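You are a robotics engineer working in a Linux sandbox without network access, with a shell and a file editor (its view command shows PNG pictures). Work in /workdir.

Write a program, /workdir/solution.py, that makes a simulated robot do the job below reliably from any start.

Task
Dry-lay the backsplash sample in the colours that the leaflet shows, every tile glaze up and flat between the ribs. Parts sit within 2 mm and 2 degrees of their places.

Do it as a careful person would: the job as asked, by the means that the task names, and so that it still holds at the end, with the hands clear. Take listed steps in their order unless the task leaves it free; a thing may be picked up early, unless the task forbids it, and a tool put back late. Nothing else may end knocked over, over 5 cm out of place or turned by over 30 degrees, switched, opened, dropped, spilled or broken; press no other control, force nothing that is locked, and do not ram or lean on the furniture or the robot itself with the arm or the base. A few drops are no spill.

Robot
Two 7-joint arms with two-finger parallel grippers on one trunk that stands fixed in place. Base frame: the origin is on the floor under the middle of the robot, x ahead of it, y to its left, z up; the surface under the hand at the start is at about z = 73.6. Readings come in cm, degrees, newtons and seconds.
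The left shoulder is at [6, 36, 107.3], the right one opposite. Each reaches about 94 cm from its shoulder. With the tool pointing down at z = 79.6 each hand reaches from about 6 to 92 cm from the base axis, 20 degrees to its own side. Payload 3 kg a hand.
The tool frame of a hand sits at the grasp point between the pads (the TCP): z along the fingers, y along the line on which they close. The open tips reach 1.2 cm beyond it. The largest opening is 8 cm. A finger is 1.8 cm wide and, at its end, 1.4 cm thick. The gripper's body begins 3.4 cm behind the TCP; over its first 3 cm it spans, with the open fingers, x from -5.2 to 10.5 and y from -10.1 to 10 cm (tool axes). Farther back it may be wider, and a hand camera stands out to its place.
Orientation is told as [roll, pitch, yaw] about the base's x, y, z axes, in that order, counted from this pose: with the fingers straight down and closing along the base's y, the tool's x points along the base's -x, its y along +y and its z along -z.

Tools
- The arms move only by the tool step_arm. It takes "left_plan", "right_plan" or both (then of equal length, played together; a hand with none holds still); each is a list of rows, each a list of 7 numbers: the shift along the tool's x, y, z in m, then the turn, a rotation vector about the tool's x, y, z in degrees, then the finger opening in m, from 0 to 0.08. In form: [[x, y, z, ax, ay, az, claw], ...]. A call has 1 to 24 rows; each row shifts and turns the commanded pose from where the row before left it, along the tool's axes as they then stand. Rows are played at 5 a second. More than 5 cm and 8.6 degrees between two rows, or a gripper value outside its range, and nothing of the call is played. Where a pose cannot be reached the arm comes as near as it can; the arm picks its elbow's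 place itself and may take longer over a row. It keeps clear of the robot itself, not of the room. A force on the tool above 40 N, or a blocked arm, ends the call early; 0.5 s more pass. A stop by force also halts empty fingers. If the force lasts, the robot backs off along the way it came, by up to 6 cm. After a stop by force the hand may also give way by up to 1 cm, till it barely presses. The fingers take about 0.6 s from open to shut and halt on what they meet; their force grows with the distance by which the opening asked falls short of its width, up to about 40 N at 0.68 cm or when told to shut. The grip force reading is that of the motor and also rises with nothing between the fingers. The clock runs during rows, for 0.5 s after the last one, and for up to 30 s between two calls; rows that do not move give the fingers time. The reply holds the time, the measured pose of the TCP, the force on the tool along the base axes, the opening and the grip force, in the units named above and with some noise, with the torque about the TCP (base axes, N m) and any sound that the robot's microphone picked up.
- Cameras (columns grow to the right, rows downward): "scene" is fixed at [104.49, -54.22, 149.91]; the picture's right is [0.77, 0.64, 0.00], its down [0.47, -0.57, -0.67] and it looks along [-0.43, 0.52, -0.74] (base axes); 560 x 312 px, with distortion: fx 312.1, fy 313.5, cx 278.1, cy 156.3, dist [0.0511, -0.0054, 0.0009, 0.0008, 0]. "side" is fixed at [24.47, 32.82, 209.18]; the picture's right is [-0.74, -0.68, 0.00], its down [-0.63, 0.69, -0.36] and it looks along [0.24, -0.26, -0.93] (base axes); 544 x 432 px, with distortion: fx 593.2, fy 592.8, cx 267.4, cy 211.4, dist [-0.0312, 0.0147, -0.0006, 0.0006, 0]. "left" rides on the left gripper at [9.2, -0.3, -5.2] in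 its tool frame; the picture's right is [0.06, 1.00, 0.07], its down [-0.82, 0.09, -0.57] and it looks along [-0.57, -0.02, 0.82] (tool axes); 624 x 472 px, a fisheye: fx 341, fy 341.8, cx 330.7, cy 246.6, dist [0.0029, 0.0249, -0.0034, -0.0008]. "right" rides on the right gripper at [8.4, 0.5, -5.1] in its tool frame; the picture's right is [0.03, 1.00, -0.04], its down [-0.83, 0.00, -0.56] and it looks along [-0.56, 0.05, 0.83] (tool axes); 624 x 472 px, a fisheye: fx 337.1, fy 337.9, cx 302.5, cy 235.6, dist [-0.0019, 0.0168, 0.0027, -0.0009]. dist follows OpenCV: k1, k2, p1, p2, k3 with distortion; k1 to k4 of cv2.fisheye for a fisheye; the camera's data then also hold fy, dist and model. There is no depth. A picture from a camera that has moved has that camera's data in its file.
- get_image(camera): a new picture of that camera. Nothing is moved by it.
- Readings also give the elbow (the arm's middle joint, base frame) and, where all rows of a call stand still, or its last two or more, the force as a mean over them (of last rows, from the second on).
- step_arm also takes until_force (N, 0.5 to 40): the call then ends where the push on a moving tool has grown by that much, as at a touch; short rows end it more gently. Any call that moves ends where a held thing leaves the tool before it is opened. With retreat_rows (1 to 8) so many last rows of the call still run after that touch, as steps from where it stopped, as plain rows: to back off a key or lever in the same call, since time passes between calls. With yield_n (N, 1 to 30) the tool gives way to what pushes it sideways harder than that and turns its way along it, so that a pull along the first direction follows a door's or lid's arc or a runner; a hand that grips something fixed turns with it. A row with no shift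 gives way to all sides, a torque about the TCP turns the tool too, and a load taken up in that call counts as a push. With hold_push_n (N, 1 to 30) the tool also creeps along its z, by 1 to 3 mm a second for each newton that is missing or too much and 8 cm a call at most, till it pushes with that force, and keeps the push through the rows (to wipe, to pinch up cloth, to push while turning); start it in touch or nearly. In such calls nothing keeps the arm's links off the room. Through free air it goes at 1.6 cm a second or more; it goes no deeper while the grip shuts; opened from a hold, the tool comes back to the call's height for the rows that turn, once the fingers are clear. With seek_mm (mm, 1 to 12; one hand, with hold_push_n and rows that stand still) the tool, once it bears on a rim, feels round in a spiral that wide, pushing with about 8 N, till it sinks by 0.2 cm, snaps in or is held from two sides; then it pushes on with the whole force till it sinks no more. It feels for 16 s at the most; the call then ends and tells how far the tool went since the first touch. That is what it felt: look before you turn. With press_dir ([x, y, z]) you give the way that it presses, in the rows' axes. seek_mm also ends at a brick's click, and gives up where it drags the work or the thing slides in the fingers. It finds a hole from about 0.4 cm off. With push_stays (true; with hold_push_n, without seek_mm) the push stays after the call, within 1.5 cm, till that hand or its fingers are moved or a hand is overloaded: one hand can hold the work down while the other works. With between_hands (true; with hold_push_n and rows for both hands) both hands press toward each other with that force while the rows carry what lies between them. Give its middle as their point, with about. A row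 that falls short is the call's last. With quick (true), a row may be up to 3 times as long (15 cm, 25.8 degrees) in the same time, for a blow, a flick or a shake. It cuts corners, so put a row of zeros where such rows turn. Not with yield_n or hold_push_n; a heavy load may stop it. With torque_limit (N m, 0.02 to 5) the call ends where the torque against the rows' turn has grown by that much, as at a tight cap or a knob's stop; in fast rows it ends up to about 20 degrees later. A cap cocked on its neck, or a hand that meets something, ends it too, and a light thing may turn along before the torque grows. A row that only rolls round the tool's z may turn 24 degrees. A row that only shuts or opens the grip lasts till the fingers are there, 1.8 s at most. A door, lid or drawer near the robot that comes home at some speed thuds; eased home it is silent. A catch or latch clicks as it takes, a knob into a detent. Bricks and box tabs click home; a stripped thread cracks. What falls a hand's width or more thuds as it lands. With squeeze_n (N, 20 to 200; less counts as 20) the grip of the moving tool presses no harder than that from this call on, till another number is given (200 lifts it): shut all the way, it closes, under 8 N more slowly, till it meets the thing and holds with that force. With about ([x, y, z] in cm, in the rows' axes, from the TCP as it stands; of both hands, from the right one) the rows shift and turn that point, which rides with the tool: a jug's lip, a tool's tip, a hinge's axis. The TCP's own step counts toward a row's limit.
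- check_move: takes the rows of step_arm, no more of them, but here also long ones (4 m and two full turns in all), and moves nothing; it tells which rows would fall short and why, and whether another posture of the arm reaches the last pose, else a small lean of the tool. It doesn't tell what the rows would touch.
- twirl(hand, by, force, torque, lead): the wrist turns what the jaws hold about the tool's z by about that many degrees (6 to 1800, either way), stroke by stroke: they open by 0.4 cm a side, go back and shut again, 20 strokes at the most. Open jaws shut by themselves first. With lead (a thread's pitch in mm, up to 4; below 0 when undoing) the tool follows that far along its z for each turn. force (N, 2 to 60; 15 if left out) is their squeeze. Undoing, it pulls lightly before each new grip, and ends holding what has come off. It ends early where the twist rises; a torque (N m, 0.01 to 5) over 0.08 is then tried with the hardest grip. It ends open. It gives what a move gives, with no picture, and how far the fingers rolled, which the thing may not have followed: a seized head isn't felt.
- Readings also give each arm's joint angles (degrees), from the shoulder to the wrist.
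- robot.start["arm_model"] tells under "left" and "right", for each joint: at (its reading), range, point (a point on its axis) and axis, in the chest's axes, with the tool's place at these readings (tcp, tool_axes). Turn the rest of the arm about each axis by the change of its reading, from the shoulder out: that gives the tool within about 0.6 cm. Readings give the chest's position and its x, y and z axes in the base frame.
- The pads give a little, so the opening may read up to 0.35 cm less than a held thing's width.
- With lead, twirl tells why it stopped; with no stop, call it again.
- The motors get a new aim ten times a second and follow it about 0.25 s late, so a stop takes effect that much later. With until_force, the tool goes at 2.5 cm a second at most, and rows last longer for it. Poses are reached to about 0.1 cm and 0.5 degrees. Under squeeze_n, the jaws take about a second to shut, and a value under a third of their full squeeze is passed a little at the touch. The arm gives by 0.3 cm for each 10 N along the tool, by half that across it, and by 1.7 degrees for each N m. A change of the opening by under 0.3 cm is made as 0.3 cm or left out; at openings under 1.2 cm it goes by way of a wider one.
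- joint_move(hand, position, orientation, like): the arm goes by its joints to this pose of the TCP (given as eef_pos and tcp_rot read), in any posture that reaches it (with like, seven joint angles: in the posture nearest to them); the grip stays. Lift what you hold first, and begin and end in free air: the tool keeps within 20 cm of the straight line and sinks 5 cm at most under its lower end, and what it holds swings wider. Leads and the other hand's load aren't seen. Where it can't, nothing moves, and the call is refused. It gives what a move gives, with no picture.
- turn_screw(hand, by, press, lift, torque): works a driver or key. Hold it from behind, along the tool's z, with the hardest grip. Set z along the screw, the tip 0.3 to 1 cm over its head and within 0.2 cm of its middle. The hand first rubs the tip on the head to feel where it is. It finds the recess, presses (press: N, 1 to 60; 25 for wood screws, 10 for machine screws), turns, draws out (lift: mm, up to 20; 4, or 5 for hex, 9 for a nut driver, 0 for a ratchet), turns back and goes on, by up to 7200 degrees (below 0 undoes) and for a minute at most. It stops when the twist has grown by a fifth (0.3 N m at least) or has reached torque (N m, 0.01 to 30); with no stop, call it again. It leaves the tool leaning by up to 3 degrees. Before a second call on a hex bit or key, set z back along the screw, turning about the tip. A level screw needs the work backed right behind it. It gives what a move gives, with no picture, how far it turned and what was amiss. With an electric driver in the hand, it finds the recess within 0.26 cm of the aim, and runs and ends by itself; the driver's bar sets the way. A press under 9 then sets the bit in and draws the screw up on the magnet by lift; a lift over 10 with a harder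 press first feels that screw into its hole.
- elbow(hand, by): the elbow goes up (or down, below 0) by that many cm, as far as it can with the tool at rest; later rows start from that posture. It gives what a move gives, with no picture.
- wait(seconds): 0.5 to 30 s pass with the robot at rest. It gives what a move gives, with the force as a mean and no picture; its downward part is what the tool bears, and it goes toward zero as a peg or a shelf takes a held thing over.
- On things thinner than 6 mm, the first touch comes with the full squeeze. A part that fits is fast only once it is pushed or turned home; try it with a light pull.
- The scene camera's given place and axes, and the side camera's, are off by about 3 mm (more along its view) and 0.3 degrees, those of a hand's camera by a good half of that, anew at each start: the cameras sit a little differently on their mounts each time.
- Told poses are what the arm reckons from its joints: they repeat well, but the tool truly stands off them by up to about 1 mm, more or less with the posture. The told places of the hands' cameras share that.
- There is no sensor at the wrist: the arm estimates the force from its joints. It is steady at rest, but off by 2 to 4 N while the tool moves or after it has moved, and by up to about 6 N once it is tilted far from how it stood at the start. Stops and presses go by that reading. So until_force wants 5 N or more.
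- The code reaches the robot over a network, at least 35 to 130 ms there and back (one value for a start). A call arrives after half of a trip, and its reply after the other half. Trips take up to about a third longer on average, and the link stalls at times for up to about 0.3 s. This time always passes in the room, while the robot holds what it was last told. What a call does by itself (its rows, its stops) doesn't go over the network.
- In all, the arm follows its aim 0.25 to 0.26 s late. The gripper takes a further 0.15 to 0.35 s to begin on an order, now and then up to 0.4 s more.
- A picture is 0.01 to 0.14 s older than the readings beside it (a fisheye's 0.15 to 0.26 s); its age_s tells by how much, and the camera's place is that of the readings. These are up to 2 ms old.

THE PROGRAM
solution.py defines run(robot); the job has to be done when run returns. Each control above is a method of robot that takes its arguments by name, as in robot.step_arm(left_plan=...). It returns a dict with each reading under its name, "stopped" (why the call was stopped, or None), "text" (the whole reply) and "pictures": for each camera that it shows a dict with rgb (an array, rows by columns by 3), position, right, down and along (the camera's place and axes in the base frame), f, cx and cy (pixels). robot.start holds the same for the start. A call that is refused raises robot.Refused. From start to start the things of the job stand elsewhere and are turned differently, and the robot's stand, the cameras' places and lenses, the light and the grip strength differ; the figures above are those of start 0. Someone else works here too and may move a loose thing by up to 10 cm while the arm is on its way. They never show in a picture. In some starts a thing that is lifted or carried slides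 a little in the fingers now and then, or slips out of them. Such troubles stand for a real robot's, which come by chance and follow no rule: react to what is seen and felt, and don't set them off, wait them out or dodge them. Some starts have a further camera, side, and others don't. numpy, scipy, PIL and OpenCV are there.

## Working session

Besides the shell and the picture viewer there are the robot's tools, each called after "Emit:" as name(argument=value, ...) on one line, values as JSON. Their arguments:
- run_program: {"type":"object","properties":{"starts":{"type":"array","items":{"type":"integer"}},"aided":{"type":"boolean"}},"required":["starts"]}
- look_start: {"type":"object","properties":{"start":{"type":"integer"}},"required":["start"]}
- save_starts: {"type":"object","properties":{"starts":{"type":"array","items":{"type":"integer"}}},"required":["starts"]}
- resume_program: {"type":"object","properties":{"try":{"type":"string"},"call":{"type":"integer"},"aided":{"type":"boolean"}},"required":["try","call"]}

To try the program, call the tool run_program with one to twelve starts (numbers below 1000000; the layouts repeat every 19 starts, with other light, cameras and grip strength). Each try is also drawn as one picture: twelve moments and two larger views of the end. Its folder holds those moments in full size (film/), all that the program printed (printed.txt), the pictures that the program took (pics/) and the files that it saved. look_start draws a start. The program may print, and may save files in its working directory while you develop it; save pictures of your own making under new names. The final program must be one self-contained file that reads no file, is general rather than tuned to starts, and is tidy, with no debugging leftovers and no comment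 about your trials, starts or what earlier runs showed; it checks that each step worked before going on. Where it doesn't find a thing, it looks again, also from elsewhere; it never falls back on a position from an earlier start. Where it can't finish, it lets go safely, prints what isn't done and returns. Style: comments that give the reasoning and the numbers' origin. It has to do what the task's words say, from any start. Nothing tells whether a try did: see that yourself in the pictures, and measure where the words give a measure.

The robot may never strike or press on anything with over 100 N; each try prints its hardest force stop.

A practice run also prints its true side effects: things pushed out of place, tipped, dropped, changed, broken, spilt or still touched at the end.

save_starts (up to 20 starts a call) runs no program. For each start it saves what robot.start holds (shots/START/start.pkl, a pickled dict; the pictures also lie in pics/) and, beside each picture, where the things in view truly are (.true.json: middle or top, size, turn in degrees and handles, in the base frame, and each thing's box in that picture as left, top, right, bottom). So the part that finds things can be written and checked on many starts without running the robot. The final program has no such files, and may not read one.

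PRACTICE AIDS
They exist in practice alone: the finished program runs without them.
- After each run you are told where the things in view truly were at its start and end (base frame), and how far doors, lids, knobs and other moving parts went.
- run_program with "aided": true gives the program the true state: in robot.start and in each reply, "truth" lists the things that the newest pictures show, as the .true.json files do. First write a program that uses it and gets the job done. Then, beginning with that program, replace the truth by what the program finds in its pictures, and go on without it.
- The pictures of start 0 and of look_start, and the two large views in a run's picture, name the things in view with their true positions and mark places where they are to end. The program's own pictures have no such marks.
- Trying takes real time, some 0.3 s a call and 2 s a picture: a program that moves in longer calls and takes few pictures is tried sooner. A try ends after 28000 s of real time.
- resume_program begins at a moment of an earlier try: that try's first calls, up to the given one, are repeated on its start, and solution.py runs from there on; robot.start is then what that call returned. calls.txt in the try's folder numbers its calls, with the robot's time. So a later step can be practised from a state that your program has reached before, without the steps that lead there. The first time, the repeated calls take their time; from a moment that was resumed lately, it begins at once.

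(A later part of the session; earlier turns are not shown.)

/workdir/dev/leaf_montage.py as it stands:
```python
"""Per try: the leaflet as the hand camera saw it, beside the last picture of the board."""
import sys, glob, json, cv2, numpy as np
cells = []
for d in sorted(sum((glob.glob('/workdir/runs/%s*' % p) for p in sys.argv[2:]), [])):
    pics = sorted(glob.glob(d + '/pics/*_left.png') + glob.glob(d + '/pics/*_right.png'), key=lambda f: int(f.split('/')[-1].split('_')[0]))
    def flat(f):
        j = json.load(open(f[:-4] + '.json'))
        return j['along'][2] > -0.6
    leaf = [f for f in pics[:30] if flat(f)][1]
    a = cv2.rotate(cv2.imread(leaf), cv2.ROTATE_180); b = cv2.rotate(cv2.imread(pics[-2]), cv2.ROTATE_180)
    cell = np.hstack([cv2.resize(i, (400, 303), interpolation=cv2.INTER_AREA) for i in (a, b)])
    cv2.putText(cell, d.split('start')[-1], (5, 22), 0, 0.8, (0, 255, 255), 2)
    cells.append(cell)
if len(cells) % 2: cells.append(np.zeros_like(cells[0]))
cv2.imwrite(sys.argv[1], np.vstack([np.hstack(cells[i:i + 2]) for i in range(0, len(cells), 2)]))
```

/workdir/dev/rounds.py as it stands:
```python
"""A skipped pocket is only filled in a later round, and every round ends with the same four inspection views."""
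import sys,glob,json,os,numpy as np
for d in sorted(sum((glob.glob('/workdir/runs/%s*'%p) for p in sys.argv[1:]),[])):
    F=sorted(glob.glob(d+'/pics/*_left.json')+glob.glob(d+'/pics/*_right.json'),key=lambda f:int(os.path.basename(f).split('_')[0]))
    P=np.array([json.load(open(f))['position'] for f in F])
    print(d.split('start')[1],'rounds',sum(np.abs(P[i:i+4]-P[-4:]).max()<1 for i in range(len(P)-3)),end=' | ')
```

Emit:
run_program(starts=[203,225,318,452,1234,2718,9001,31415,50021,246810,654321,888888])

```text
start 203: the program ran to its end; ended at 971 s after 566 calls; force stops 0; side effects: none; picture: runs/025_start203/film.png
truly, at the start (base frame, cm): black border tile middle [82.9, -20.0, 76.4], turned -71.0 degrees; black border tile middle [83.3, -3.5, 76.4], turned -121.0 degrees; black border tile middle [84.3, 5.9, 76.4], turned -119.0 degrees; green oblong tile middle [75.7, 16.3, 76.4], turned -174.0 degrees; white oblong tile middle [70.7, -34.3, 76.4], turned -172.0 degrees; yellow square tile middle [71.5, 31.8, 76.4], turned 176.0 degrees; white oblong tile middle [63.2, 26.4, 76.4], turned -22.0 degrees; green oblong tile middle [63.7, 18.5, 76.4], turned 173.0 degrees; white oblong tile middle [75.4, 24.9, 76.4], turned -5.0 degrees; green oblong tile middle [56.5, -33.3, 76.4], turned 171.0 degrees; blue square tile middle [63.4, -40.2, 76.4], turned 37.0 degrees; green oblong tile middle [57.3, -23.7, 76.4], turned 171.0 degrees; white oblong tile middle [72.7, -26.6, 76.4], turned 169.0 degrees; red border tile middle [80.8, -35.4, 76.4], turned 79.0 degrees; red border tile middle [87.2, 22.7, 76.4], turned 87.0 degrees; ribbed backer board middle [66.2, -4.2, 76.7], turned -95.0 degrees
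truly, at the end (base frame, cm): black border tile middle [76.1, 5.1, 77.6], turned -96.0 degrees; black border tile middle [75.1, -5.1, 77.6], turned -95.0 degrees; black border tile middle [74.2, -15.3, 77.6], turned -96.0 degrees; green oblong tile middle [71.8, 0.4, 77.6], turned 84.0 degrees; white oblong tile middle [70.4, -14.9, 77.6], turned -95.0 degrees; yellow square tile middle [67.0, 3.5, 77.6], turned 175.0 degrees; white oblong tile middle [70.0, 8.3, 77.6], turned -5.0 degrees; green oblong tile middle [62.1, 6.5, 77.6], turned 84.0 degrees; white oblong tile middle [60.6, -8.8, 77.6], turned -95.0 degrees; green oblong tile middle [62.4, -16.7, 77.6], turned 175.0 degrees; blue square tile middle [65.6, -11.8, 77.6], turned 85.0 degrees; green oblong tile middle [68.5, -7.0, 77.6], turned 174.0 degrees; white oblong tile middle [63.9, -1.4, 77.6], turned 175.0 degrees; red border tile middle [58.0, 4.3, 77.6], turned 85.0 degrees; red border tile middle [56.6, -11.0, 77.6], turned 84.0 degrees; orange crew t-shirt middle [60.2, -60.6, 79.0], its own corners (two of the hem, then the upper outer ends) [[50.8, -60.5, 74.9], [61.4, -58.9, 74.8], [51.0, -72.7, 75.8], [53.9, -54.0, 74.7]], the middle of its top edge [70.9, -64.8, 75.1], 12% lying open
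All tiles are laid and checked.

start 225: the program ran to its end; ended at 998 s after 579 calls; force stops 0; side effects: none; picture: runs/025_start225/film.png
truly, at the start (base frame, cm): black border tile middle [84.4, -10.5, 75.5], turned 115.0 degrees; black border tile middle [82.1, 1.7, 75.5], turned 89.0 degrees; black border tile middle [81.6, 12.9, 75.5], turned -82.0 degrees; green oblong tile middle [72.6, 21.8, 75.5], turned -162.0 degrees; white oblong tile middle [70.5, 29.4, 75.5], turned 27.0 degrees; yellow square tile middle [71.6, -34.5, 75.5], turned 33.0 degrees; white oblong tile middle [64.4, -27.2, 75.5], turned -178.0 degrees; green oblong tile middle [77.2, -27.0, 75.5], turned 179.0 degrees; white oblong tile middle [76.9, -19.3, 75.5], turned -173.0 degrees; green oblong tile middle [60.8, 19.6, 75.5], turned 16.0 degrees; blue square tile middle [62.7, 35.1, 75.5], turned 175.0 degrees; green oblong tile middle [58.3, 26.6, 75.5], turned -168.0 degrees; white oblong tile middle [63.4, -20.2, 75.5], turned -176.0 degrees; red border tile middle [86.5, -26.4, 75.5], turned 99.0 degrees; red border tile middle [82.1, 26.9, 75.5], turned 109.0 degrees; ribbed backer board middle [67.1, -0.3, 75.7], turned -85.0 degrees
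truly, at the end (base frame, cm): black border tile middle [75.8, 0.4, 76.7], turned 95.0 degrees; black border tile middle [76.6, -9.6, 76.7], turned 95.0 degrees; black border tile middle [75.0, 10.4, 76.7], turned -85.0 degrees; green oblong tile middle [71.7, 5.1, 76.7], turned 94.0 degrees; white oblong tile middle [68.6, 12.4, 76.7], turned 5.0 degrees; yellow square tile middle [66.5, 7.2, 76.7], turned 95.0 degrees; white oblong tile middle [72.9, -9.9, 76.7], turned -86.0 degrees; green oblong tile middle [69.8, -2.6, 76.7], turned -176.0 degrees; white oblong tile middle [64.4, 2.0, 76.7], turned -175.0 degrees; green oblong tile middle [61.3, 9.3, 76.7], turned -85.0 degrees; blue square tile middle [67.7, -7.8, 76.7], turned 95.0 degrees; green oblong tile middle [65.6, -13.0, 76.7], turned -175.0 degrees; white oblong tile middle [62.5, -5.7, 76.7], turned -85.0 degrees; red border tile middle [59.0, -8.5, 76.7], turned 95.0 degrees; red border tile middle [57.7, 6.4, 76.7], turned 95.0 degrees; orange crew t-shirt middle [71.0, -56.9, 78.1], its own corners (two of the hem, then the upper outer ends) [[61.7, -58.5, 74.0], [71.8, -55.0, 73.9], [64.0, -70.4, 74.9], [63.7, -51.5, 73.8]], the middle of its top edge [82.2, -59.2, 74.2], 12% lying open
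Tile 2 (black): there is no free place for the tile.
Setting a tile down: there is no free place for the tile.
Tile 2 (black): the black tile is not where it was.
All tiles are laid and checked.

start 318: the program ran to its end; ended at 884 s after 523 calls; force stops 0; side effects: none; picture: runs/025_start318/film.png
truly, at the start (base frame, cm): black border tile middle [81.0, -28.7, 75.5], turned -88.0 degrees; black border tile middle [82.5, -12.9, 75.5], turned 71.0 degrees; black border tile middle [82.7, -1.1, 75.5], turned 90.0 degrees; green oblong tile middle [77.5, 16.4, 75.5], turned 9.0 degrees; white oblong tile middle [71.5, -34.3, 75.5], turned 180.0 degrees; yellow square tile middle [71.8, 22.6, 75.5], turned -46.0 degrees; white oblong tile middle [63.1, 15.2, 75.5], turned 166.0 degrees; green oblong tile middle [57.3, -40.9, 75.5], turned 172.0 degrees; white oblong tile middle [76.1, 7.6, 75.5], turned 12.0 degrees; green oblong tile middle [69.8, -43.7, 75.5], turned -21.0 degrees; blue square tile middle [61.6, -49.0, 75.5], turned -168.0 degrees; green oblong tile middle [58.3, -32.9, 75.5], turned 168.0 degrees; white oblong tile middle [63.0, 7.7, 75.5], turned -8.0 degrees; red border tile middle [80.7, -43.7, 75.5], turned -114.0 degrees; red border tile middle [85.5, 15.1, 75.5], turned 73.0 degrees; ribbed backer board middle [66.6, -12.9, 75.8], turned -95.0 degrees
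truly, at the end (base frame, cm): black border tile middle [76.6, -3.6, 76.7], turned -95.0 degrees; black border tile middle [75.6, -13.8, 76.7], turned 85.0 degrees; black border tile middle [74.7, -24.0, 76.7], turned 85.0 degrees; green oblong tile middle [62.6, -2.2, 76.7], turned -95.0 degrees; white oblong tile middle [64.4, -10.1, 76.7], turned 175.0 degrees; yellow square tile middle [67.3, -5.3, 76.7], turned -95.0 degrees; white oblong tile middle [70.8, -23.6, 76.7], turned -95.0 degrees; green oblong tile middle [69.0, -15.7, 76.7], turned 175.0 degrees; white oblong tile middle [61.1, -17.6, 76.7], turned -95.0 degrees; green oblong tile middle [62.9, -25.4, 76.7], turned -5.0 degrees; blue square tile middle [65.9, -20.6, 76.7], turned 175.0 degrees; green oblong tile middle [72.2, -8.3, 76.7], turned -95.0 degrees; white oblong tile middle [70.4, -0.5, 76.7], turned -5.0 degrees; red border tile middle [58.5, -4.5, 76.7], turned -95.0 degrees; red border tile middle [57.1, -19.7, 76.7], turned 85.0 degrees; orange crew t-shirt middle [60.8, -69.4, 78.1], its own corners (two of the hem, then the upper outer ends) [[51.4, -69.3, 74.0], [62.0, -67.7, 73.9], [51.6, -81.5, 74.9], [54.5, -62.8, 73.8]], the middle of its top edge [71.5, -73.6, 74.2], 12% lying open
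All tiles are laid and checked.

start 452: the program ran to its end; ended at 1008 s after 600 calls; force stops 0; side effects: none; picture: runs/025_start452/film.png
truly, at the start (base frame, cm): black border tile middle [83.7, -14.1, 76.0], turned -80.0 degrees; black border tile middle [84.7, -0.1, 76.0], turned -120.0 degrees; black border tile middle [83.4, 10.3, 76.0], turned 129.0 degrees; green oblong tile middle [62.8, 23.9, 76.0], turned 175.0 degrees; white oblong tile middle [76.2, -30.1, 76.0], turned -163.0 degrees; yellow square tile middle [69.0, 31.2, 76.0], turned -59.0 degrees; white oblong tile middle [62.4, 17.2, 76.0], turned 1.0 degrees; green oblong tile middle [62.5, -25.0, 76.0], turned -1.0 degrees; white oblong tile middle [74.3, -22.3, 76.0], turned 177.0 degrees; green oblong tile middle [74.4, 23.2, 76.0], turned 172.0 degrees; blue square tile middle [69.8, -37.2, 76.0], turned -150.0 degrees; green oblong tile middle [63.4, -31.6, 76.0], turned 8.0 degrees; white oblong tile middle [73.5, 17.0, 76.0], turned 171.0 degrees; red border tile middle [84.6, -32.6, 76.0], turned -92.0 degrees; red border tile middle [85.4, 22.3, 76.0], turned 87.0 degrees; ribbed backer board middle [68.4, -3.0, 76.3], turned -89.0 degrees
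truly, at the end (base frame, cm): black border tile middle [76.7, 7.0, 77.2], turned -89.0 degrees; black border tile middle [77.2, -12.5, 77.2], turned -88.0 degrees; black border tile middle [76.9, -2.8, 77.2], turned 92.0 degrees; green oblong tile middle [63.3, 6.7, 77.2], turned 91.0 degrees; white oblong tile middle [63.7, -8.0, 77.2], turned -89.0 degrees; yellow square tile middle [68.2, 4.3, 77.2], turned -89.0 degrees; white oblong tile middle [65.9, -0.6, 77.2], turned 2.0 degrees; green oblong tile middle [70.9, -5.3, 77.2], turned 1.0 degrees; white oblong tile middle [73.5, -12.6, 77.2], turned -89.0 degrees; green oblong tile middle [73.2, 2.1, 77.2], turned 91.0 degrees; blue square tile middle [68.6, -10.3, 77.2], turned -178.0 degrees; green oblong tile middle [66.3, -15.1, 77.2], turned 1.0 degrees; white oblong tile middle [70.5, 9.3, 77.2], turned -179.0 degrees; red border tile middle [59.7, 4.2, 77.2], turned -89.0 degrees; red border tile middle [60.1, -10.5, 77.2], turned 91.0 degrees; orange crew t-shirt middle [69.0, -59.7, 78.7], its own corners (two of the hem, then the upper outer ends) [[59.7, -60.7, 74.6], [70.0, -57.9, 74.5], [61.3, -72.8, 75.5], [62.0, -53.9, 74.4]], the middle of its top edge [80.1, -62.6, 74.8], 12% lying open
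Tile 2 (black): the tile slipped out of the fingers.
Tile 10 (green): the tile slipped out of the fingers.
All tiles are laid and checked.

start 1234: the program ran to its end; ended at 883 s after 518 calls; force stops 0; side effects: none; picture: runs/025_start1234/film.png
truly, at the start (base frame, cm): black border tile middle [76.9, -10.7, 76.7], turned 135.0 degrees; black border tile middle [77.4, 0.7, 76.7], turned -104.0 degrees; black border tile middle [75.7, 15.0, 76.7], turned 69.0 degrees; green oblong tile middle [65.3, 20.4, 76.7], turned -171.0 degrees; white oblong tile middle [51.8, 27.6, 76.7], turned -174.0 degrees; yellow square tile middle [59.8, 34.9, 76.7], turned 21.0 degrees; white oblong tile middle [68.2, -29.0, 76.7], turned 167.0 degrees; green oblong tile middle [52.9, 20.3, 76.7], turned -177.0 degrees; white oblong tile middle [64.5, 29.6, 76.7], turned 26.0 degrees; green oblong tile middle [54.6, -20.9, 76.7], turned -3.0 degrees; blue square tile middle [62.2, -35.1, 76.7], turned -146.0 degrees; green oblong tile middle [54.5, -29.0, 76.7], turned 4.0 degrees; white oblong tile middle [66.7, -20.4, 76.7], turned 172.0 degrees; red border tile middle [77.4, -29.6, 76.7], turned -95.0 degrees; red border tile middle [75.4, 30.0, 76.7], turned 109.0 degrees; ribbed backer board middle [59.7, -0.1, 77.0], turned -87.0 degrees
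truly, at the end (base frame, cm): black border tile middle [67.9, 10.3, 77.9], turned -87.0 degrees; black border tile middle [69.0, -9.5, 77.9], turned -87.0 degrees; black border tile middle [68.4, 0.4, 77.9], turned 93.0 degrees; green oblong tile middle [64.4, 5.2, 77.9], turned 93.0 degrees; white oblong tile middle [61.5, 12.4, 77.9], turned -177.0 degrees; yellow square tile middle [59.3, 7.4, 77.9], turned -87.0 degrees; white oblong tile middle [65.3, -9.7, 77.9], turned -87.0 degrees; green oblong tile middle [54.2, 9.6, 77.9], turned 93.0 degrees; white oblong tile middle [55.0, -5.3, 77.9], turned -87.0 degrees; green oblong tile middle [62.4, -2.4, 77.9], turned 3.0 degrees; blue square tile middle [60.1, -7.5, 77.9], turned -178.0 degrees; green oblong tile middle [57.9, -12.6, 77.9], turned 3.0 degrees; white oblong tile middle [57.1, 2.3, 77.9], turned -177.0 degrees; red border tile middle [51.4, -8.0, 77.9], turned -87.0 degrees; red border tile middle [50.6, 6.9, 77.9], turned 93.0 degrees; orange crew t-shirt middle [62.1, -56.8, 79.4], its own corners (two of the hem, then the upper outer ends) [[52.8, -58.1, 75.3], [63.1, -54.9, 75.1], [54.8, -70.1, 76.2], [55.0, -51.2, 75.1]], the middle of its top edge [73.3, -59.3, 75.5], 12% lying open
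Tile 7 (green): the tile slipped out of the fingers.
All tiles are laid and checked.

start 2718: the program ran to its end; ended at 905 s after 529 calls; force stops 1, the hardest at 40 N; side effects: none; picture: runs/025_start2718/film.png
truly, at the start (base frame, cm): black border tile middle [80.2, -13.1, 75.9], turned 76.0 degrees; black border tile middle [80.3, 2.3, 75.9], turned -80.0 degrees; black border tile middle [79.2, 12.7, 75.9], turned -136.0 degrees; green oblong tile middle [59.5, -30.6, 75.9], turned 31.0 degrees; white oblong tile middle [71.2, -28.0, 75.9], turned 174.0 degrees; yellow square tile middle [64.3, 33.7, 75.9], turned -94.0 degrees; white oblong tile middle [69.7, 20.3, 75.9], turned -177.0 degrees; green oblong tile middle [72.6, -21.1, 75.9], turned -9.0 degrees; white oblong tile middle [55.9, 27.6, 75.9], turned -175.0 degrees; green oblong tile middle [59.8, -22.5, 75.9], turned 9.0 degrees; blue square tile middle [64.8, -35.6, 75.9], turned 152.0 degrees; green oblong tile middle [58.0, 19.8, 75.9], turned 4.0 degrees; white oblong tile middle [68.3, 26.9, 75.9], turned -175.0 degrees; red border tile middle [80.5, -29.7, 75.9], turned 82.0 degrees; red border tile middle [77.9, 29.7, 75.9], turned 93.0 degrees; ribbed backer board middle [63.5, -0.8, 76.2], turned -87.0 degrees
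truly, at the end (base frame, cm): black border tile middle [72.1, -0.4, 77.1], turned 93.0 degrees; black border tile middle [72.7, -10.4, 77.1], turned -87.0 degrees; black border tile middle [71.7, 9.6, 77.1], turned 93.0 degrees; green oblong tile middle [61.6, -13.4, 77.1], turned 3.0 degrees; white oblong tile middle [68.9, -10.5, 77.1], turned -87.0 degrees; yellow square tile middle [63.1, 6.7, 77.1], turned -178.0 degrees; white oblong tile middle [65.3, 11.7, 77.1], turned -177.0 degrees; green oblong tile middle [66.0, -3.2, 77.1], turned 3.0 degrees; white oblong tile middle [60.8, 1.6, 77.1], turned -177.0 degrees; green oblong tile middle [58.0, 8.9, 77.1], turned 93.0 degrees; blue square tile middle [63.8, -8.3, 77.1], turned 93.0 degrees; green oblong tile middle [68.2, 4.5, 77.1], turned -87.0 degrees; white oblong tile middle [58.7, -6.0, 77.1], turned 93.0 degrees; red border tile middle [55.1, -8.7, 77.1], turned 93.0 degrees; red border tile middle [54.4, 6.2, 77.1], turned 93.0 degrees; orange crew t-shirt middle [65.6, -57.5, 78.6], its own corners (two of the hem, then the upper outer ends) [[56.3, -58.8, 74.5], [66.6, -55.6, 74.4], [58.2, -70.8, 75.4], [58.5, -51.9, 74.3]], the middle of its top edge [76.8, -60.1, 74.7], 12% lying open
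Tile 2 (black): the tile slipped out of the fingers.
All tiles are laid and checked.

start 9001: the program ran to its end; ended at 934 s after 565 calls; force stops 0; side effects: none; picture: runs/025_start9001/film.png
truly, at the start (base frame, cm): black border tile middle [81.0, -28.7, 75.5], turned -88.0 degrees; black border tile middle [82.5, -12.9, 75.5], turned 71.0 degrees; black border tile middle [82.7, -1.1, 75.5], turned 90.0 degrees; green oblong tile middle [77.5, 16.4, 75.5], turned 9.0 degrees; white oblong tile middle [71.5, -34.3, 75.5], turned 180.0 degrees; yellow square tile middle [71.8, 22.6, 75.5], turned -46.0 degrees; white oblong tile middle [63.1, 15.2, 75.5], turned 166.0 degrees; green oblong tile middle [57.3, -40.9, 75.5], turned 172.0 degrees; white oblong tile middle [76.1, 7.6, 75.5], turned 12.0 degrees; green oblong tile middle [69.8, -43.7, 75.5], turned -21.0 degrees; blue square tile middle [61.6, -49.0, 75.5], turned -168.0 degrees; green oblong tile middle [58.3, -32.9, 75.5], turned 168.0 degrees; white oblong tile middle [63.0, 7.7, 75.5], turned -8.0 degrees; red border tile middle [80.7, -43.7, 75.5], turned -114.0 degrees; red border tile middle [85.5, 15.1, 75.5], turned 73.0 degrees; ribbed backer board middle [66.6, -12.9, 75.8], turned -95.0 degrees
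truly, at the end (base frame, cm): black border tile middle [75.6, -13.8, 76.7], turned -95.0 degrees; black border tile middle [76.5, -3.6, 76.7], turned 84.0 degrees; black border tile middle [74.7, -23.9, 76.7], turned 85.0 degrees; green oblong tile middle [62.6, -2.3, 76.7], turned -95.0 degrees; white oblong tile middle [64.3, -10.2, 76.7], turned 175.0 degrees; yellow square tile middle [67.4, -5.3, 76.7], turned -95.0 degrees; white oblong tile middle [70.8, -23.6, 76.7], turned -95.0 degrees; green oblong tile middle [69.0, -15.7, 76.7], turned 175.0 degrees; white oblong tile middle [61.1, -17.6, 76.7], turned -95.0 degrees; green oblong tile middle [63.0, -25.4, 76.7], turned -5.0 degrees; blue square tile middle [66.0, -20.6, 76.7], turned 175.0 degrees; green oblong tile middle [72.2, -8.4, 76.7], turned -95.0 degrees; white oblong tile middle [70.3, -0.4, 76.7], turned -5.0 degrees; red border tile middle [58.5, -4.5, 76.7], turned -96.0 degrees; red border tile middle [57.1, -19.8, 76.7], turned 85.0 degrees; orange crew t-shirt middle [60.8, -69.4, 78.1], its own corners (two of the hem, then the upper outer ends) [[51.4, -69.3, 74.0], [62.0, -67.7, 73.9], [51.6, -81.5, 74.9], [54.5, -62.8, 73.8]], the middle of its top edge [71.5, -73.6, 74.2], 12% lying open
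All tiles are laid and checked.

start 31415: the program ran to its end; ended at 930 s after 543 calls; force stops 0; side effects: none; picture: runs/025_start31415/film.png
truly, at the start (base frame, cm): black border tile middle [80.2, -11.8, 74.7], turned -113.0 degrees; black border tile middle [78.2, 2.0, 74.7], turned 115.0 degrees; black border tile middle [78.8, 14.6, 74.7], turned -54.0 degrees; green oblong tile middle [60.1, -28.3, 74.7], turned 14.0 degrees; white oblong tile middle [56.9, 20.9, 74.7], turned 170.0 degrees; yellow square tile middle [68.4, -32.7, 74.7], turned 100.0 degrees; white oblong tile middle [69.7, 21.1, 74.7], turned 178.0 degrees; green oblong tile middle [72.1, -26.9, 74.7], turned 167.0 degrees; white oblong tile middle [71.1, -17.5, 74.7], turned -171.0 degrees; green oblong tile middle [67.3, 30.6, 74.7], turned -171.0 degrees; blue square tile middle [59.8, 35.4, 74.7], turned 5.0 degrees; green oblong tile middle [60.0, -19.3, 74.7], turned 15.0 degrees; white oblong tile middle [55.2, 28.1, 74.7], turned -167.0 degrees; red border tile middle [82.1, -23.6, 74.7], turned 82.0 degrees; red border tile middle [76.7, 31.9, 74.7], turned -80.0 degrees; ribbed backer board middle [63.9, 1.2, 74.9], turned -86.0 degrees
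truly, at the end (base frame, cm): black border tile middle [72.4, 1.9, 75.9], turned -85.0 degrees; black border tile middle [73.1, -7.8, 75.9], turned 94.0 degrees; black border tile middle [71.5, 11.5, 75.9], turned -86.0 degrees; green oblong tile middle [66.5, -1.0, 75.9], turned 4.0 degrees; white oblong tile middle [61.3, 3.4, 75.9], turned -175.0 degrees; yellow square tile middle [63.4, 8.4, 75.9], turned -176.0 degrees; white oblong tile middle [65.4, 13.4, 75.9], turned -176.0 degrees; green oblong tile middle [62.4, -11.0, 75.9], turned -176.0 degrees; white oblong tile middle [69.5, -8.1, 75.9], turned -85.0 degrees; green oblong tile middle [68.4, 6.4, 75.9], turned 94.0 degrees; blue square tile middle [64.5, -6.0, 75.9], turned -86.0 degrees; green oblong tile middle [58.4, 10.4, 75.9], turned 94.0 degrees; white oblong tile middle [59.5, -4.0, 75.9], turned 94.0 degrees; red border tile middle [56.0, -6.7, 75.9], turned 95.0 degrees; red border tile middle [54.9, 7.8, 75.9], turned -86.0 degrees; orange crew t-shirt middle [67.4, -55.4, 77.4], its own corners (two of the hem, then the upper outer ends) [[58.1, -56.9, 73.3], [68.2, -53.6, 73.2], [60.3, -68.9, 74.2], [60.1, -50.0, 73.1]], the middle of its top edge [78.6, -57.8, 73.5], 12% lying open
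All tiles are laid and checked.

start 50021: the program ran to its end; ended at 961 s after 566 calls; force stops 0; side effects: none; picture: runs/025_start50021/film.png
truly, at the start (base frame, cm): black border tile middle [82.9, -19.9, 76.4], turned -71.0 degrees; black border tile middle [83.3, -3.5, 76.4], turned -121.0 degrees; black border tile middle [84.3, 5.9, 76.4], turned -119.0 degrees; green oblong tile middle [75.7, 16.4, 76.4], turned -174.0 degrees; white oblong tile middle [70.7, -34.3, 76.4], turned -172.0 degrees; yellow square tile middle [71.5, 31.8, 76.4], turned 176.0 degrees; white oblong tile middle [63.2, 26.4, 76.4], turned -22.0 degrees; green oblong tile middle [63.7, 18.5, 76.4], turned 173.0 degrees; white oblong tile middle [75.4, 24.9, 76.4], turned -5.0 degrees; green oblong tile middle [56.5, -33.3, 76.4], turned 171.0 degrees; blue square tile middle [63.4, -40.1, 76.4], turned 37.0 degrees; green oblong tile middle [57.3, -23.7, 76.4], turned 171.0 degrees; white oblong tile middle [72.7, -26.6, 76.4], turned 169.0 degrees; red border tile middle [80.8, -35.4, 76.4], turned 79.0 degrees; red border tile middle [87.2, 22.7, 76.4], turned 87.0 degrees; ribbed backer board middle [66.2, -4.2, 76.7], turned -95.0 degrees
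truly, at the end (base frame, cm): black border tile middle [76.1, 5.2, 77.6], turned -96.0 degrees; black border tile middle [75.1, -5.0, 77.6], turned -95.0 degrees; black border tile middle [74.2, -15.2, 77.6], turned -95.0 degrees; green oblong tile middle [71.8, 0.5, 77.6], turned 85.0 degrees; white oblong tile middle [70.3, -14.8, 77.6], turned -96.0 degrees; yellow square tile middle [66.9, 3.4, 77.6], turned 174.0 degrees; white oblong tile middle [70.0, 8.3, 77.6], turned -5.0 degrees; green oblong tile middle [62.1, 6.5, 77.6], turned 85.0 degrees; white oblong tile middle [60.7, -8.7, 77.6], turned -95.0 degrees; green oblong tile middle [62.5, -16.6, 77.6], turned 175.0 degrees; blue square tile middle [65.5, -11.8, 77.6], turned 85.0 degrees; green oblong tile middle [68.5, -7.0, 77.6], turned 175.0 degrees; white oblong tile middle [63.9, -1.3, 77.6], turned 175.0 degrees; red border tile middle [58.0, 4.3, 77.6], turned 85.0 degrees; red border tile middle [56.6, -11.0, 77.6], turned 85.0 degrees; orange crew t-shirt middle [60.2, -60.6, 79.0], its own corners (two of the hem, then the upper outer ends) [[50.8, -60.5, 74.9], [61.4, -58.9, 74.8], [51.0, -72.6, 75.8], [54.0, -54.0, 74.7]], the middle of its top edge [70.9, -64.8, 75.1], 12% lying open
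All tiles are laid and checked.

start 246810: the program ran to its end; ended at 1021 s after 577 calls; force stops 0; side effects: none; picture: runs/025_start246810/film.png
truly, at the start (base frame, cm): black border tile middle [78.5, -11.1, 75.3], turned -96.0 degrees; black border tile middle [77.1, 1.0, 75.3], turned -83.0 degrees; black border tile middle [79.1, 14.2, 75.3], turned -95.0 degrees; green oblong tile middle [70.5, 20.6, 75.3], turned -177.0 degrees; white oblong tile middle [71.1, -28.2, 75.3], turned -177.0 degrees; yellow square tile middle [63.1, 36.2, 75.3], turned 90.0 degrees; white oblong tile middle [56.8, -30.8, 75.3], turned 173.0 degrees; green oblong tile middle [58.0, 21.8, 75.3], turned -170.0 degrees; white oblong tile middle [57.2, 30.2, 75.3], turned 175.0 degrees; green oblong tile middle [70.2, 28.9, 75.3], turned 18.0 degrees; blue square tile middle [65.1, -36.0, 75.3], turned -12.0 degrees; green oblong tile middle [57.0, -23.5, 75.3], turned -172.0 degrees; white oblong tile middle [69.1, -21.6, 75.3], turned 176.0 degrees; red border tile middle [79.6, -28.1, 75.3], turned 95.0 degrees; red border tile middle [78.9, 30.4, 75.3], turned 91.0 degrees; ribbed backer board middle [63.1, -0.2, 75.6], turned -89.0 degrees
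truly, at the end (base frame, cm): black border tile middle [72.2, -0.1, 76.6], turned -89.0 degrees; black border tile middle [72.0, 10.3, 76.6], turned -89.0 degrees; black border tile middle [72.3, -10.4, 76.6], turned -89.0 degrees; green oblong tile middle [68.2, 5.0, 76.6], turned 91.0 degrees; white oblong tile middle [68.5, -10.5, 76.6], turned -89.0 degrees; yellow square tile middle [63.0, 7.5, 76.6], turned 90.0 degrees; white oblong tile middle [58.1, -5.5, 76.6], turned -89.0 degrees; green oblong tile middle [57.8, 10.0, 76.6], turned 91.0 degrees; white oblong tile middle [65.5, 12.7, 76.6], turned -179.0 degrees; green oblong tile middle [60.8, -13.2, 76.6], turned 1.0 degrees; blue square tile middle [63.3, -8.0, 76.6], turned 91.0 degrees; green oblong tile middle [65.8, -2.8, 76.6], turned -179.0 degrees; white oblong tile middle [60.5, 2.2, 76.6], turned -179.0 degrees; red border tile middle [54.0, 7.3, 76.6], turned 91.0 degrees; red border tile middle [54.2, -8.2, 76.6], turned 91.0 degrees; orange crew t-shirt middle [63.5, -57.0, 77.9], its own corners (two of the hem, then the upper outer ends) [[54.2, -57.9, 73.9], [64.5, -55.2, 73.7], [55.7, -70.0, 74.8], [56.6, -51.2, 73.7]], the middle of its top edge [74.6, -60.0, 74.0], 12% lying open
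All tiles are laid and checked.

start 654321: the program ran to its end; ended at 871 s after 518 calls; force stops 0; side effects: none; picture: runs/025_start654321/film.png
truly, at the start (base frame, cm): black border tile middle [76.9, -10.7, 76.7], turned 135.0 degrees; black border tile middle [77.4, 0.7, 76.7], turned -104.0 degrees; black border tile middle [75.7, 15.0, 76.7], turned 69.0 degrees; green oblong tile middle [65.3, 20.4, 76.7], turned -171.0 degrees; white oblong tile middle [51.8, 27.6, 76.7], turned -174.0 degrees; yellow square tile middle [59.8, 34.9, 76.7], turned 21.0 degrees; white oblong tile middle [68.2, -29.0, 76.7], turned 167.0 degrees; green oblong tile middle [52.9, 20.3, 76.7], turned -177.0 degrees; white oblong tile middle [64.5, 29.6, 76.7], turned 26.0 degrees; green oblong tile middle [54.6, -20.9, 76.7], turned -3.0 degrees; blue square tile middle [62.2, -35.1, 76.7], turned -146.0 degrees; green oblong tile middle [54.5, -29.0, 76.7], turned 4.0 degrees; white oblong tile middle [66.7, -20.4, 76.7], turned 172.0 degrees; red border tile middle [77.4, -29.6, 76.7], turned -95.0 degrees; red border tile middle [75.4, 30.0, 76.7], turned 109.0 degrees; orange crew t-shirt middle [62.1, -56.8, 79.4], its own corners (two of the hem, then the upper outer ends) [[52.8, -58.1, 75.3], [63.1, -54.9, 75.1], [54.8, -70.1, 76.2], [55.0, -51.2, 75.1]], the middle of its top edge [73.3, -59.3, 75.5], 12% lying open
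truly, at the end (base frame, cm): black border tile middle [67.8, 10.3, 77.9], turned -87.0 degrees; black border tile middle [69.0, -9.5, 77.9], turned -87.0 degrees; black border tile middle [68.4, 0.5, 77.9], turned 93.0 degrees; green oblong tile middle [64.4, 5.2, 77.9], turned 93.0 degrees; white oblong tile middle [61.4, 12.5, 77.9], turned -177.0 degrees; yellow square tile middle [59.3, 7.4, 77.9], turned 3.0 degrees; white oblong tile middle [65.2, -9.7, 77.9], turned -87.0 degrees; green oblong tile middle [54.2, 9.6, 77.9], turned 93.0 degrees; white oblong tile middle [55.0, -5.3, 77.9], turned -87.0 degrees; green oblong tile middle [62.3, -2.4, 77.9], turned 3.0 degrees; blue square tile middle [60.1, -7.5, 77.9], turned -177.0 degrees; green oblong tile middle [57.9, -12.6, 77.9], turned 3.0 degrees; white oblong tile middle [57.0, 2.3, 77.9], turned -177.0 degrees; red border tile middle [51.4, -8.0, 77.9], turned -87.0 degrees; red border tile middle [50.5, 6.9, 77.9], turned 93.0 degrees; orange crew t-shirt middle [62.1, -56.8, 79.4], its own corners (two of the hem, then the upper outer ends) [[52.8, -58.1, 75.3], [63.1, -54.9, 75.1], [54.8, -70.1, 76.2], [55.0, -51.2, 75.1]], the middle of its top edge [73.3, -59.3, 75.5], 12% lying open
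Tile 4 (yellow): the yellow tile is not between the fingers.
All tiles are laid and checked.

start 888888: the program ran to its end; ended at 958 s after 564 calls; force stops 0; side effects: none; picture: runs/025_start888888/film.png
truly, at the start (base frame, cm): black border tile middle [74.9, -25.2, 76.6], turned 123.0 degrees; black border tile middle [77.3, -11.2, 76.6], turned -118.0 degrees; black border tile middle [74.8, 1.8, 76.6], turned 92.0 degrees; green oblong tile middle [67.7, 7.9, 76.6], turned 174.0 degrees; white oblong tile middle [69.6, 14.2, 76.6], turned -3.0 degrees; yellow square tile middle [59.1, -44.1, 76.6], turned -124.0 degrees; white oblong tile middle [52.4, -37.8, 76.6], turned 165.0 degrees; green oblong tile middle [56.3, 10.2, 76.6], turned -170.0 degrees; white oblong tile middle [53.0, -30.1, 76.6], turned -19.0 degrees; green oblong tile middle [65.0, -38.0, 76.6], turned -5.0 degrees; blue square tile middle [61.8, 24.0, 76.6], turned 178.0 degrees; green oblong tile middle [65.6, -31.1, 76.6], turned -5.0 degrees; white oblong tile middle [57.8, 17.5, 76.6], turned 177.0 degrees; red border tile middle [72.9, -39.7, 76.6], turned 90.0 degrees; red border tile middle [78.8, 17.1, 76.6], turned 102.0 degrees; ribbed backer board middle [60.2, -10.4, 76.9], turned -95.0 degrees
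truly, at the end (base frame, cm): black border tile middle [68.6, -11.1, 77.8], turned -95.0 degrees; black border tile middle [67.8, -20.8, 77.8], turned -94.0 degrees; black border tile middle [69.4, -1.4, 77.8], turned 85.0 degrees; green oblong tile middle [56.8, -22.3, 77.8], turned 175.0 degrees; white oblong tile middle [63.6, 1.5, 77.8], turned -5.0 degrees; yellow square tile middle [60.8, -3.2, 77.8], turned -94.0 degrees; white oblong tile middle [64.2, -20.5, 77.8], turned -95.0 degrees; green oblong tile middle [65.4, -6.0, 77.8], turned 85.0 degrees; white oblong tile middle [58.0, -7.8, 77.8], turned -5.0 degrees; green oblong tile middle [62.4, -13.0, 77.8], turned -5.0 degrees; blue square tile middle [59.6, -17.6, 77.8], turned 85.0 degrees; green oblong tile middle [56.1, -0.3, 77.8], turned 85.0 degrees; white oblong tile middle [55.0, -14.9, 77.8], turned 85.0 degrees; red border tile middle [51.1, -16.9, 77.8], turned 85.0 degrees; red border tile middle [52.3, -2.5, 77.8], turned 85.0 degrees; orange crew t-shirt middle [54.7, -66.9, 79.3], its own corners (two of the hem, then the upper outer ends) [[45.3, -66.9, 75.2], [55.8, -65.1, 75.1], [45.6, -79.0, 76.1], [48.3, -60.4, 75.0]], the middle of its top edge [65.4, -70.9, 75.4], 12% lying open
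Tile 3 (black): the tile slipped out of the fingers.
Tile 4 (yellow): the tile slipped out of the fingers.
Tile 9 (blue): the tile slipped out of the fingers.
Tile 9 (blue): the tile slipped out of the fingers.
All tiles are laid and checked.
```

```bash
cd /workdir && cat > dev/ends3.txt <<'EOF'
203: k 76.1 5.1 77.6 -96;k 75.1 -5.1 77.6 -95;k 74.2 -15.3 77.6 -96;g 71.8 0.4 77.6 84;w 70.4 -14.9 77.6 -95;y 67.0 3.5 77.6 175;w 70.0 8.3 77.6 -5;g 62.1 6.5 77.6 84;w 60.6 -8.8 77.6 -95;g 62.4 -16.7 77.6 175;u 65.6 -11.8 77.6 85;g 68.5 -7.0 77.6 174;w 63.9 -1.4 77.6 175;r 58.0 4.3 77.6 85;r 56.6 -11.0 77.6 84|66.2 -4.2 76.7 -95
225: k 75.8 0.4 76.7 95;k 76.6 -9.6 76.7 95;k 75.0 10.4 76.7 -85;g 71.7 5.1 76.7 94;w 68.6 12.4 76.7 5;y 66.5 7.2 76.7 95;w 72.9 -9.9 76.7 -86;g 69.8 -2.6 76.7 -176;w 64.4 2.0 76.7 -175;g 61.3 9.3 76.7 -85;u 67.7 -7.8 76.7 95;g 65.6 -13.0 76.7 -175;w 62.5 -5.7 76.7 -85;r 59.0 -8.5 76.7 95;r 57.7 6.4 76.7 95|67.1 -0.3 75.7 -85
318: k 76.6 -3.6 76.7 -95;k 75.6 -13.8 76.7 85;k 74.7 -24.0 76.7 85;g 62.6 -2.2 76.7 -95;w 64.4 -10.1 76.7 175;y 67.3 -5.3 76.7 -95;w 70.8 -23.6 76.7 -95;g 69.0 -15.7 76.7 175;w 61.1 -17.6 76.7 -95;g 62.9 -25.4 76.7 -5;u 65.9 -20.6 76.7 175;g 72.2 -8.3 76.7 -95;w 70.4 -0.5 76.7 -5;r 58.5 -4.5 76.7 -95;r 57.1 -19.7 76.7 85|66.6 -12.9 75.8 -95
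452: k 76.7 7.0 77.2 -89;k 77.2 -12.5 77.2 -88;k 76.9 -2.8 77.2 92;g 63.3 6.7 77.2 91;w 63.7 -8.0 77.2 -89;y 68.2 4.3 77.2 -89;w 65.9 -0.6 77.2 2;g 70.9 -5.3 77.2 1;w 73.5 -12.6 77.2 -89;g 73.2 2.1 77.2 91;u 68.6 -10.3 77.2 -178;g 66.3 -15.1 77.2 1;w 70.5 9.3 77.2 -179;r 59.7 4.2 77.2 -89;r 60.1 -10.5 77.2 91|68.4 -3.0 76.3 -89
1234: k 67.9 10.3 77.9 -87;k 69.0 -9.5 77.9 -87;k 68.4 0.4 77.9 93;g 64.4 5.2 77.9 93;w 61.5 12.4 77.9 -177;y 59.3 7.4 77.9 -87;w 65.3 -9.7 77.9 -87;g 54.2 9.6 77.9 93;w 55.0 -5.3 77.9 -87;g 62.4 -2.4 77.9 3;u 60.1 -7.5 77.9 -178;g 57.9 -12.6 77.9 3;w 57.1 2.3 77.9 -177;r 51.4 -8.0 77.9 -87;r 50.6 6.9 77.9 93|59.7 -0.1 77.0 -87
2718: k 72.1 -0.4 77.1 93;k 72.7 -10.4 77.1 -87;k 71.7 9.6 77.1 93;g 61.6 -13.4 77.1 3;w 68.9 -10.5 77.1 -87;y 63.1 6.7 77.1 -178;w 65.3 11.7 77.1 -177;g 66.0 -3.2 77.1 3;w 60.8 1.6 77.1 -177;g 58.0 8.9 77.1 93;u 63.8 -8.3 77.1 93;g 68.2 4.5 77.1 -87;w 58.7 -6.0 77.1 93;r 55.1 -8.7 77.1 93;r 54.4 6.2 77.1 93|63.5 -0.8 76.2 -87
9001: k 75.6 -13.8 76.7 -95;k 76.5 -3.6 76.7 84;k 74.7 -23.9 76.7 85;g 62.6 -2.3 76.7 -95;w 64.3 -10.2 76.7 175;y 67.4 -5.3 76.7 -95;w 70.8 -23.6 76.7 -95;g 69.0 -15.7 76.7 175;w 61.1 -17.6 76.7 -95;g 63.0 -25.4 76.7 -5;u 66.0 -20.6 76.7 175;g 72.2 -8.4 76.7 -95;w 70.3 -0.4 76.7 -5;r 58.5 -4.5 76.7 -96;r 57.1 -19.8 76.7 85|66.6 -12.9 75.8 -95
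31415: k 72.4 1.9 75.9 -85;k 73.1 -7.8 75.9 94;k 71.5 11.5 75.9 -86;g 66.5 -1.0 75.9 4;w 61.3 3.4 75.9 -175;y 63.4 8.4 75.9 -176;w 65.4 13.4 75.9 -176;g 62.4 -11.0 75.9 -176;w 69.5 -8.1 75.9 -85;g 68.4 6.4 75.9 94;u 64.5 -6.0 75.9 -86;g 58.4 10.4 75.9 94;w 59.5 -4.0 75.9 94;r 56.0 -6.7 75.9 95;r 54.9 7.8 75.9 -86|63.9 1.2 74.9 -86
50021: k 76.1 5.2 77.6 -96;k 75.1 -5.0 77.6 -95;k 74.2 -15.2 77.6 -95;g 71.8 0.5 77.6 85;w 70.3 -14.8 77.6 -96;y 66.9 3.4 77.6 174;w 70.0 8.3 77.6 -5;g 62.1 6.5 77.6 85;w 60.7 -8.7 77.6 -95;g 62.5 -16.6 77.6 175;u 65.5 -11.8 77.6 85;g 68.5 -7.0 77.6 175;w 63.9 -1.3 77.6 175;r 58.0 4.3 77.6 85;r 56.6 -11.0 77.6 85|66.2 -4.2 76.7 -95
246810: k 72.2 -0.1 76.6 -89;k 72.0 10.3 76.6 -89;k 72.3 -10.4 76.6 -89;g 68.2 5.0 76.6 91;w 68.5 -10.5 76.6 -89;y 63.0 7.5 76.6 90;w 58.1 -5.5 76.6 -89;g 57.8 10.0 76.6 91;w 65.5 12.7 76.6 -179;g 60.8 -13.2 76.6 1;u 63.3 -8.0 76.6 91;g 65.8 -2.8 76.6 -179;w 60.5 2.2 76.6 -179;r 54.0 7.3 76.6 91;r 54.2 -8.2 76.6 91|63.1 -0.2 75.6 -89
654321: k 67.8 10.3 77.9 -87;k 69.0 -9.5 77.9 -87;k 68.4 0.5 77.9 93;g 64.4 5.2 77.9 93;w 61.4 12.5 77.9 -177;y 59.3 7.4 77.9 3;w 65.2 -9.7 77.9 -87;g 54.2 9.6 77.9 93;w 55.0 -5.3 77.9 -87;g 62.3 -2.4 77.9 3;u 60.1 -7.5 77.9 -177;g 57.9 -12.6 77.9 3;w 57.0 2.3 77.9 -177;r 51.4 -8.0 77.9 -87;r 50.5 6.9 77.9 93|59.7 -0.1 77.0 -87
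888888: k 68.6 -11.1 77.8 -95;k 67.8 -20.8 77.8 -94;k 69.4 -1.4 77.8 85;g 56.8 -22.3 77.8 175;w 63.6 1.5 77.8 -5;y 60.8 -3.2 77.8 -94;w 64.2 -20.5 77.8 -95;g 65.4 -6.0 77.8 85;w 58.0 -7.8 77.8 -5;g 62.4 -13.0 77.8 -5;u 59.6 -17.6 77.8 85;g 56.1 -0.3 77.8 85;w 55.0 -14.9 77.8 85;r 51.1 -16.9 77.8 85;r 52.3 -2.5 77.8 85|60.2 -10.4 76.9 -95
EOF
python dev/check_end.py dev/ends3.txt | cut -c1-150; python dev/rounds.py 025_; echo; cat runs/025_*/printed.txt | grep -c slipped; grep -l slipped runs/025_*/printed.txt | wc -l; cat runs/02[12]_*/printed.txt | grep -c slipped; cmp solution.py runs/025_start203/solution.py && echo "solution.py is the one that ran"
python dev/leaf_montage.py /tmp/leaf025.png 025_ && python -c "
import cv2; i=cv2.imread('/tmp/leaf025.png'); cv2.imwrite('/tmp/leaf025.png',cv2.resize(i,None,fx=.75,fy=.75,interpolation=cv2.INTER_AREA))"
for s in 225 654321; do ls runs/025_start$s/pics | grep -E "(left|right).png" | sed -n 19,52p | tr '\n' ' ' | sed 's/_left.png/L/g; s/_right.png/R/g'; echo; done
```

```text
203 distinct 15 colours kkkygwgwugwgwrr max off 0.12 cm max turn 0.5 z spread 0.0 pattern [66.22 -4.2  -5.48  1.02] board at start 66.2 -4.2 76.7 -95
225 distinct 15 colours kkkygwgwugwgwrr max off 0.09 cm max turn 0.6 z spread 0.0 pattern [67.09 -0.31  4.64  1.  ] board at start 67.1 -0.3 75.7 -85
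318 distinct 15 colours kkkygwgwugwgwrr max off 0.10 cm max turn 0.4 z spread 0.0 pattern [ 66.68 -12.94  -5.41   1.02] board at start 66.6 -12.9 75.8
452 distinct 15 colours kkkygwgwugwgwrr max off 0.10 cm max turn 0.6 z spread 0.0 pattern [68.41 -2.95  1.45  0.97] board at start 68.4 -3.0 76.3 -89
1234 distinct 15 colours kkkygwgwugwgwrr max off 0.09 cm max turn 1.2 z spread 0.0 pattern [59.72 -0.07  3.16  0.99] board at start 59.7 -0.1 77.0 -87
2718 distinct 15 colours kkkygwgwugwgwrr max off 0.09 cm max turn 0.8 z spread 0.0 pattern [63.45 -0.81  2.8   1.  ] board at start 63.5 -0.8 76.2 -87
9001 distinct 15 colours kkkygwgwugwgwrr max off 0.10 cm max turn 0.8 z spread 0.0 pattern [ 66.68 -12.95  -5.18   1.02] board at start 66.6 -12.9 75.
31415 distinct 15 colours kkkygwgwugwgwrr max off 0.10 cm max turn 0.6 z spread 0.0 pattern [63.92  1.2   4.45  0.97] board at start 63.9 1.2 74.9 -86
50021 distinct 15 colours kkkygwgwugwgwrr max off 0.08 cm max turn 0.6 z spread 0.0 pattern [66.22 -4.16 -5.38  1.02] board at start 66.2 -4.2 76.7 -9
246810 distinct 15 colours kkkygwgwugwgwrr max off 0.08 cm max turn 1.0 z spread 0.0 pattern [63.14 -0.26  1.04  1.03] board at start 63.1 -0.2 75.6 -
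654321 distinct 15 colours kkkygwgwugwgwrr max off 0.08 cm max turn 0.3 z spread 0.0 pattern [ 5.968e+01 -5.000e-02  3.270e+00  1.000e+00] board at st
888888 distinct 15 colours kkkygwgwugwgwrr max off 0.08 cm max turn 0.7 z spread 0.0 pattern [ 60.18 -10.41  -4.69   0.97] board at start 60.2 -10.4 7
1234 rounds 1 | 203 rounds 1 | 225 rounds 1 | 246810 rounds 1 | 2718 rounds 1 | 31415 rounds 1 | 318 rounds 1 | 452 rounds 1 | 50021 rounds 1 | 654321 rounds 1 | 888888 rounds 1 | 9001 rounds 1 | 
8
4
21
solution.py is the one that ran
074R 077R 082L 088L 092L 094L 112R 118R 128R 130R 133R 139R 151L 153L 155L 158L 160L 169L 172L 194L 199L 211R 219R 222R 224R 242R 250R 254R 273L 280L 283L 303L 310L 313L 
073R 076R 079R 086R 091R 109L 117L 123L 126L 145L 156L 163L 166L 180L 187L 191L 193L 196L 203L 206L 228L 237L 240L 256L 265L 268L 282L 290L 294L 296L 316R 324R 328R 343R 
```

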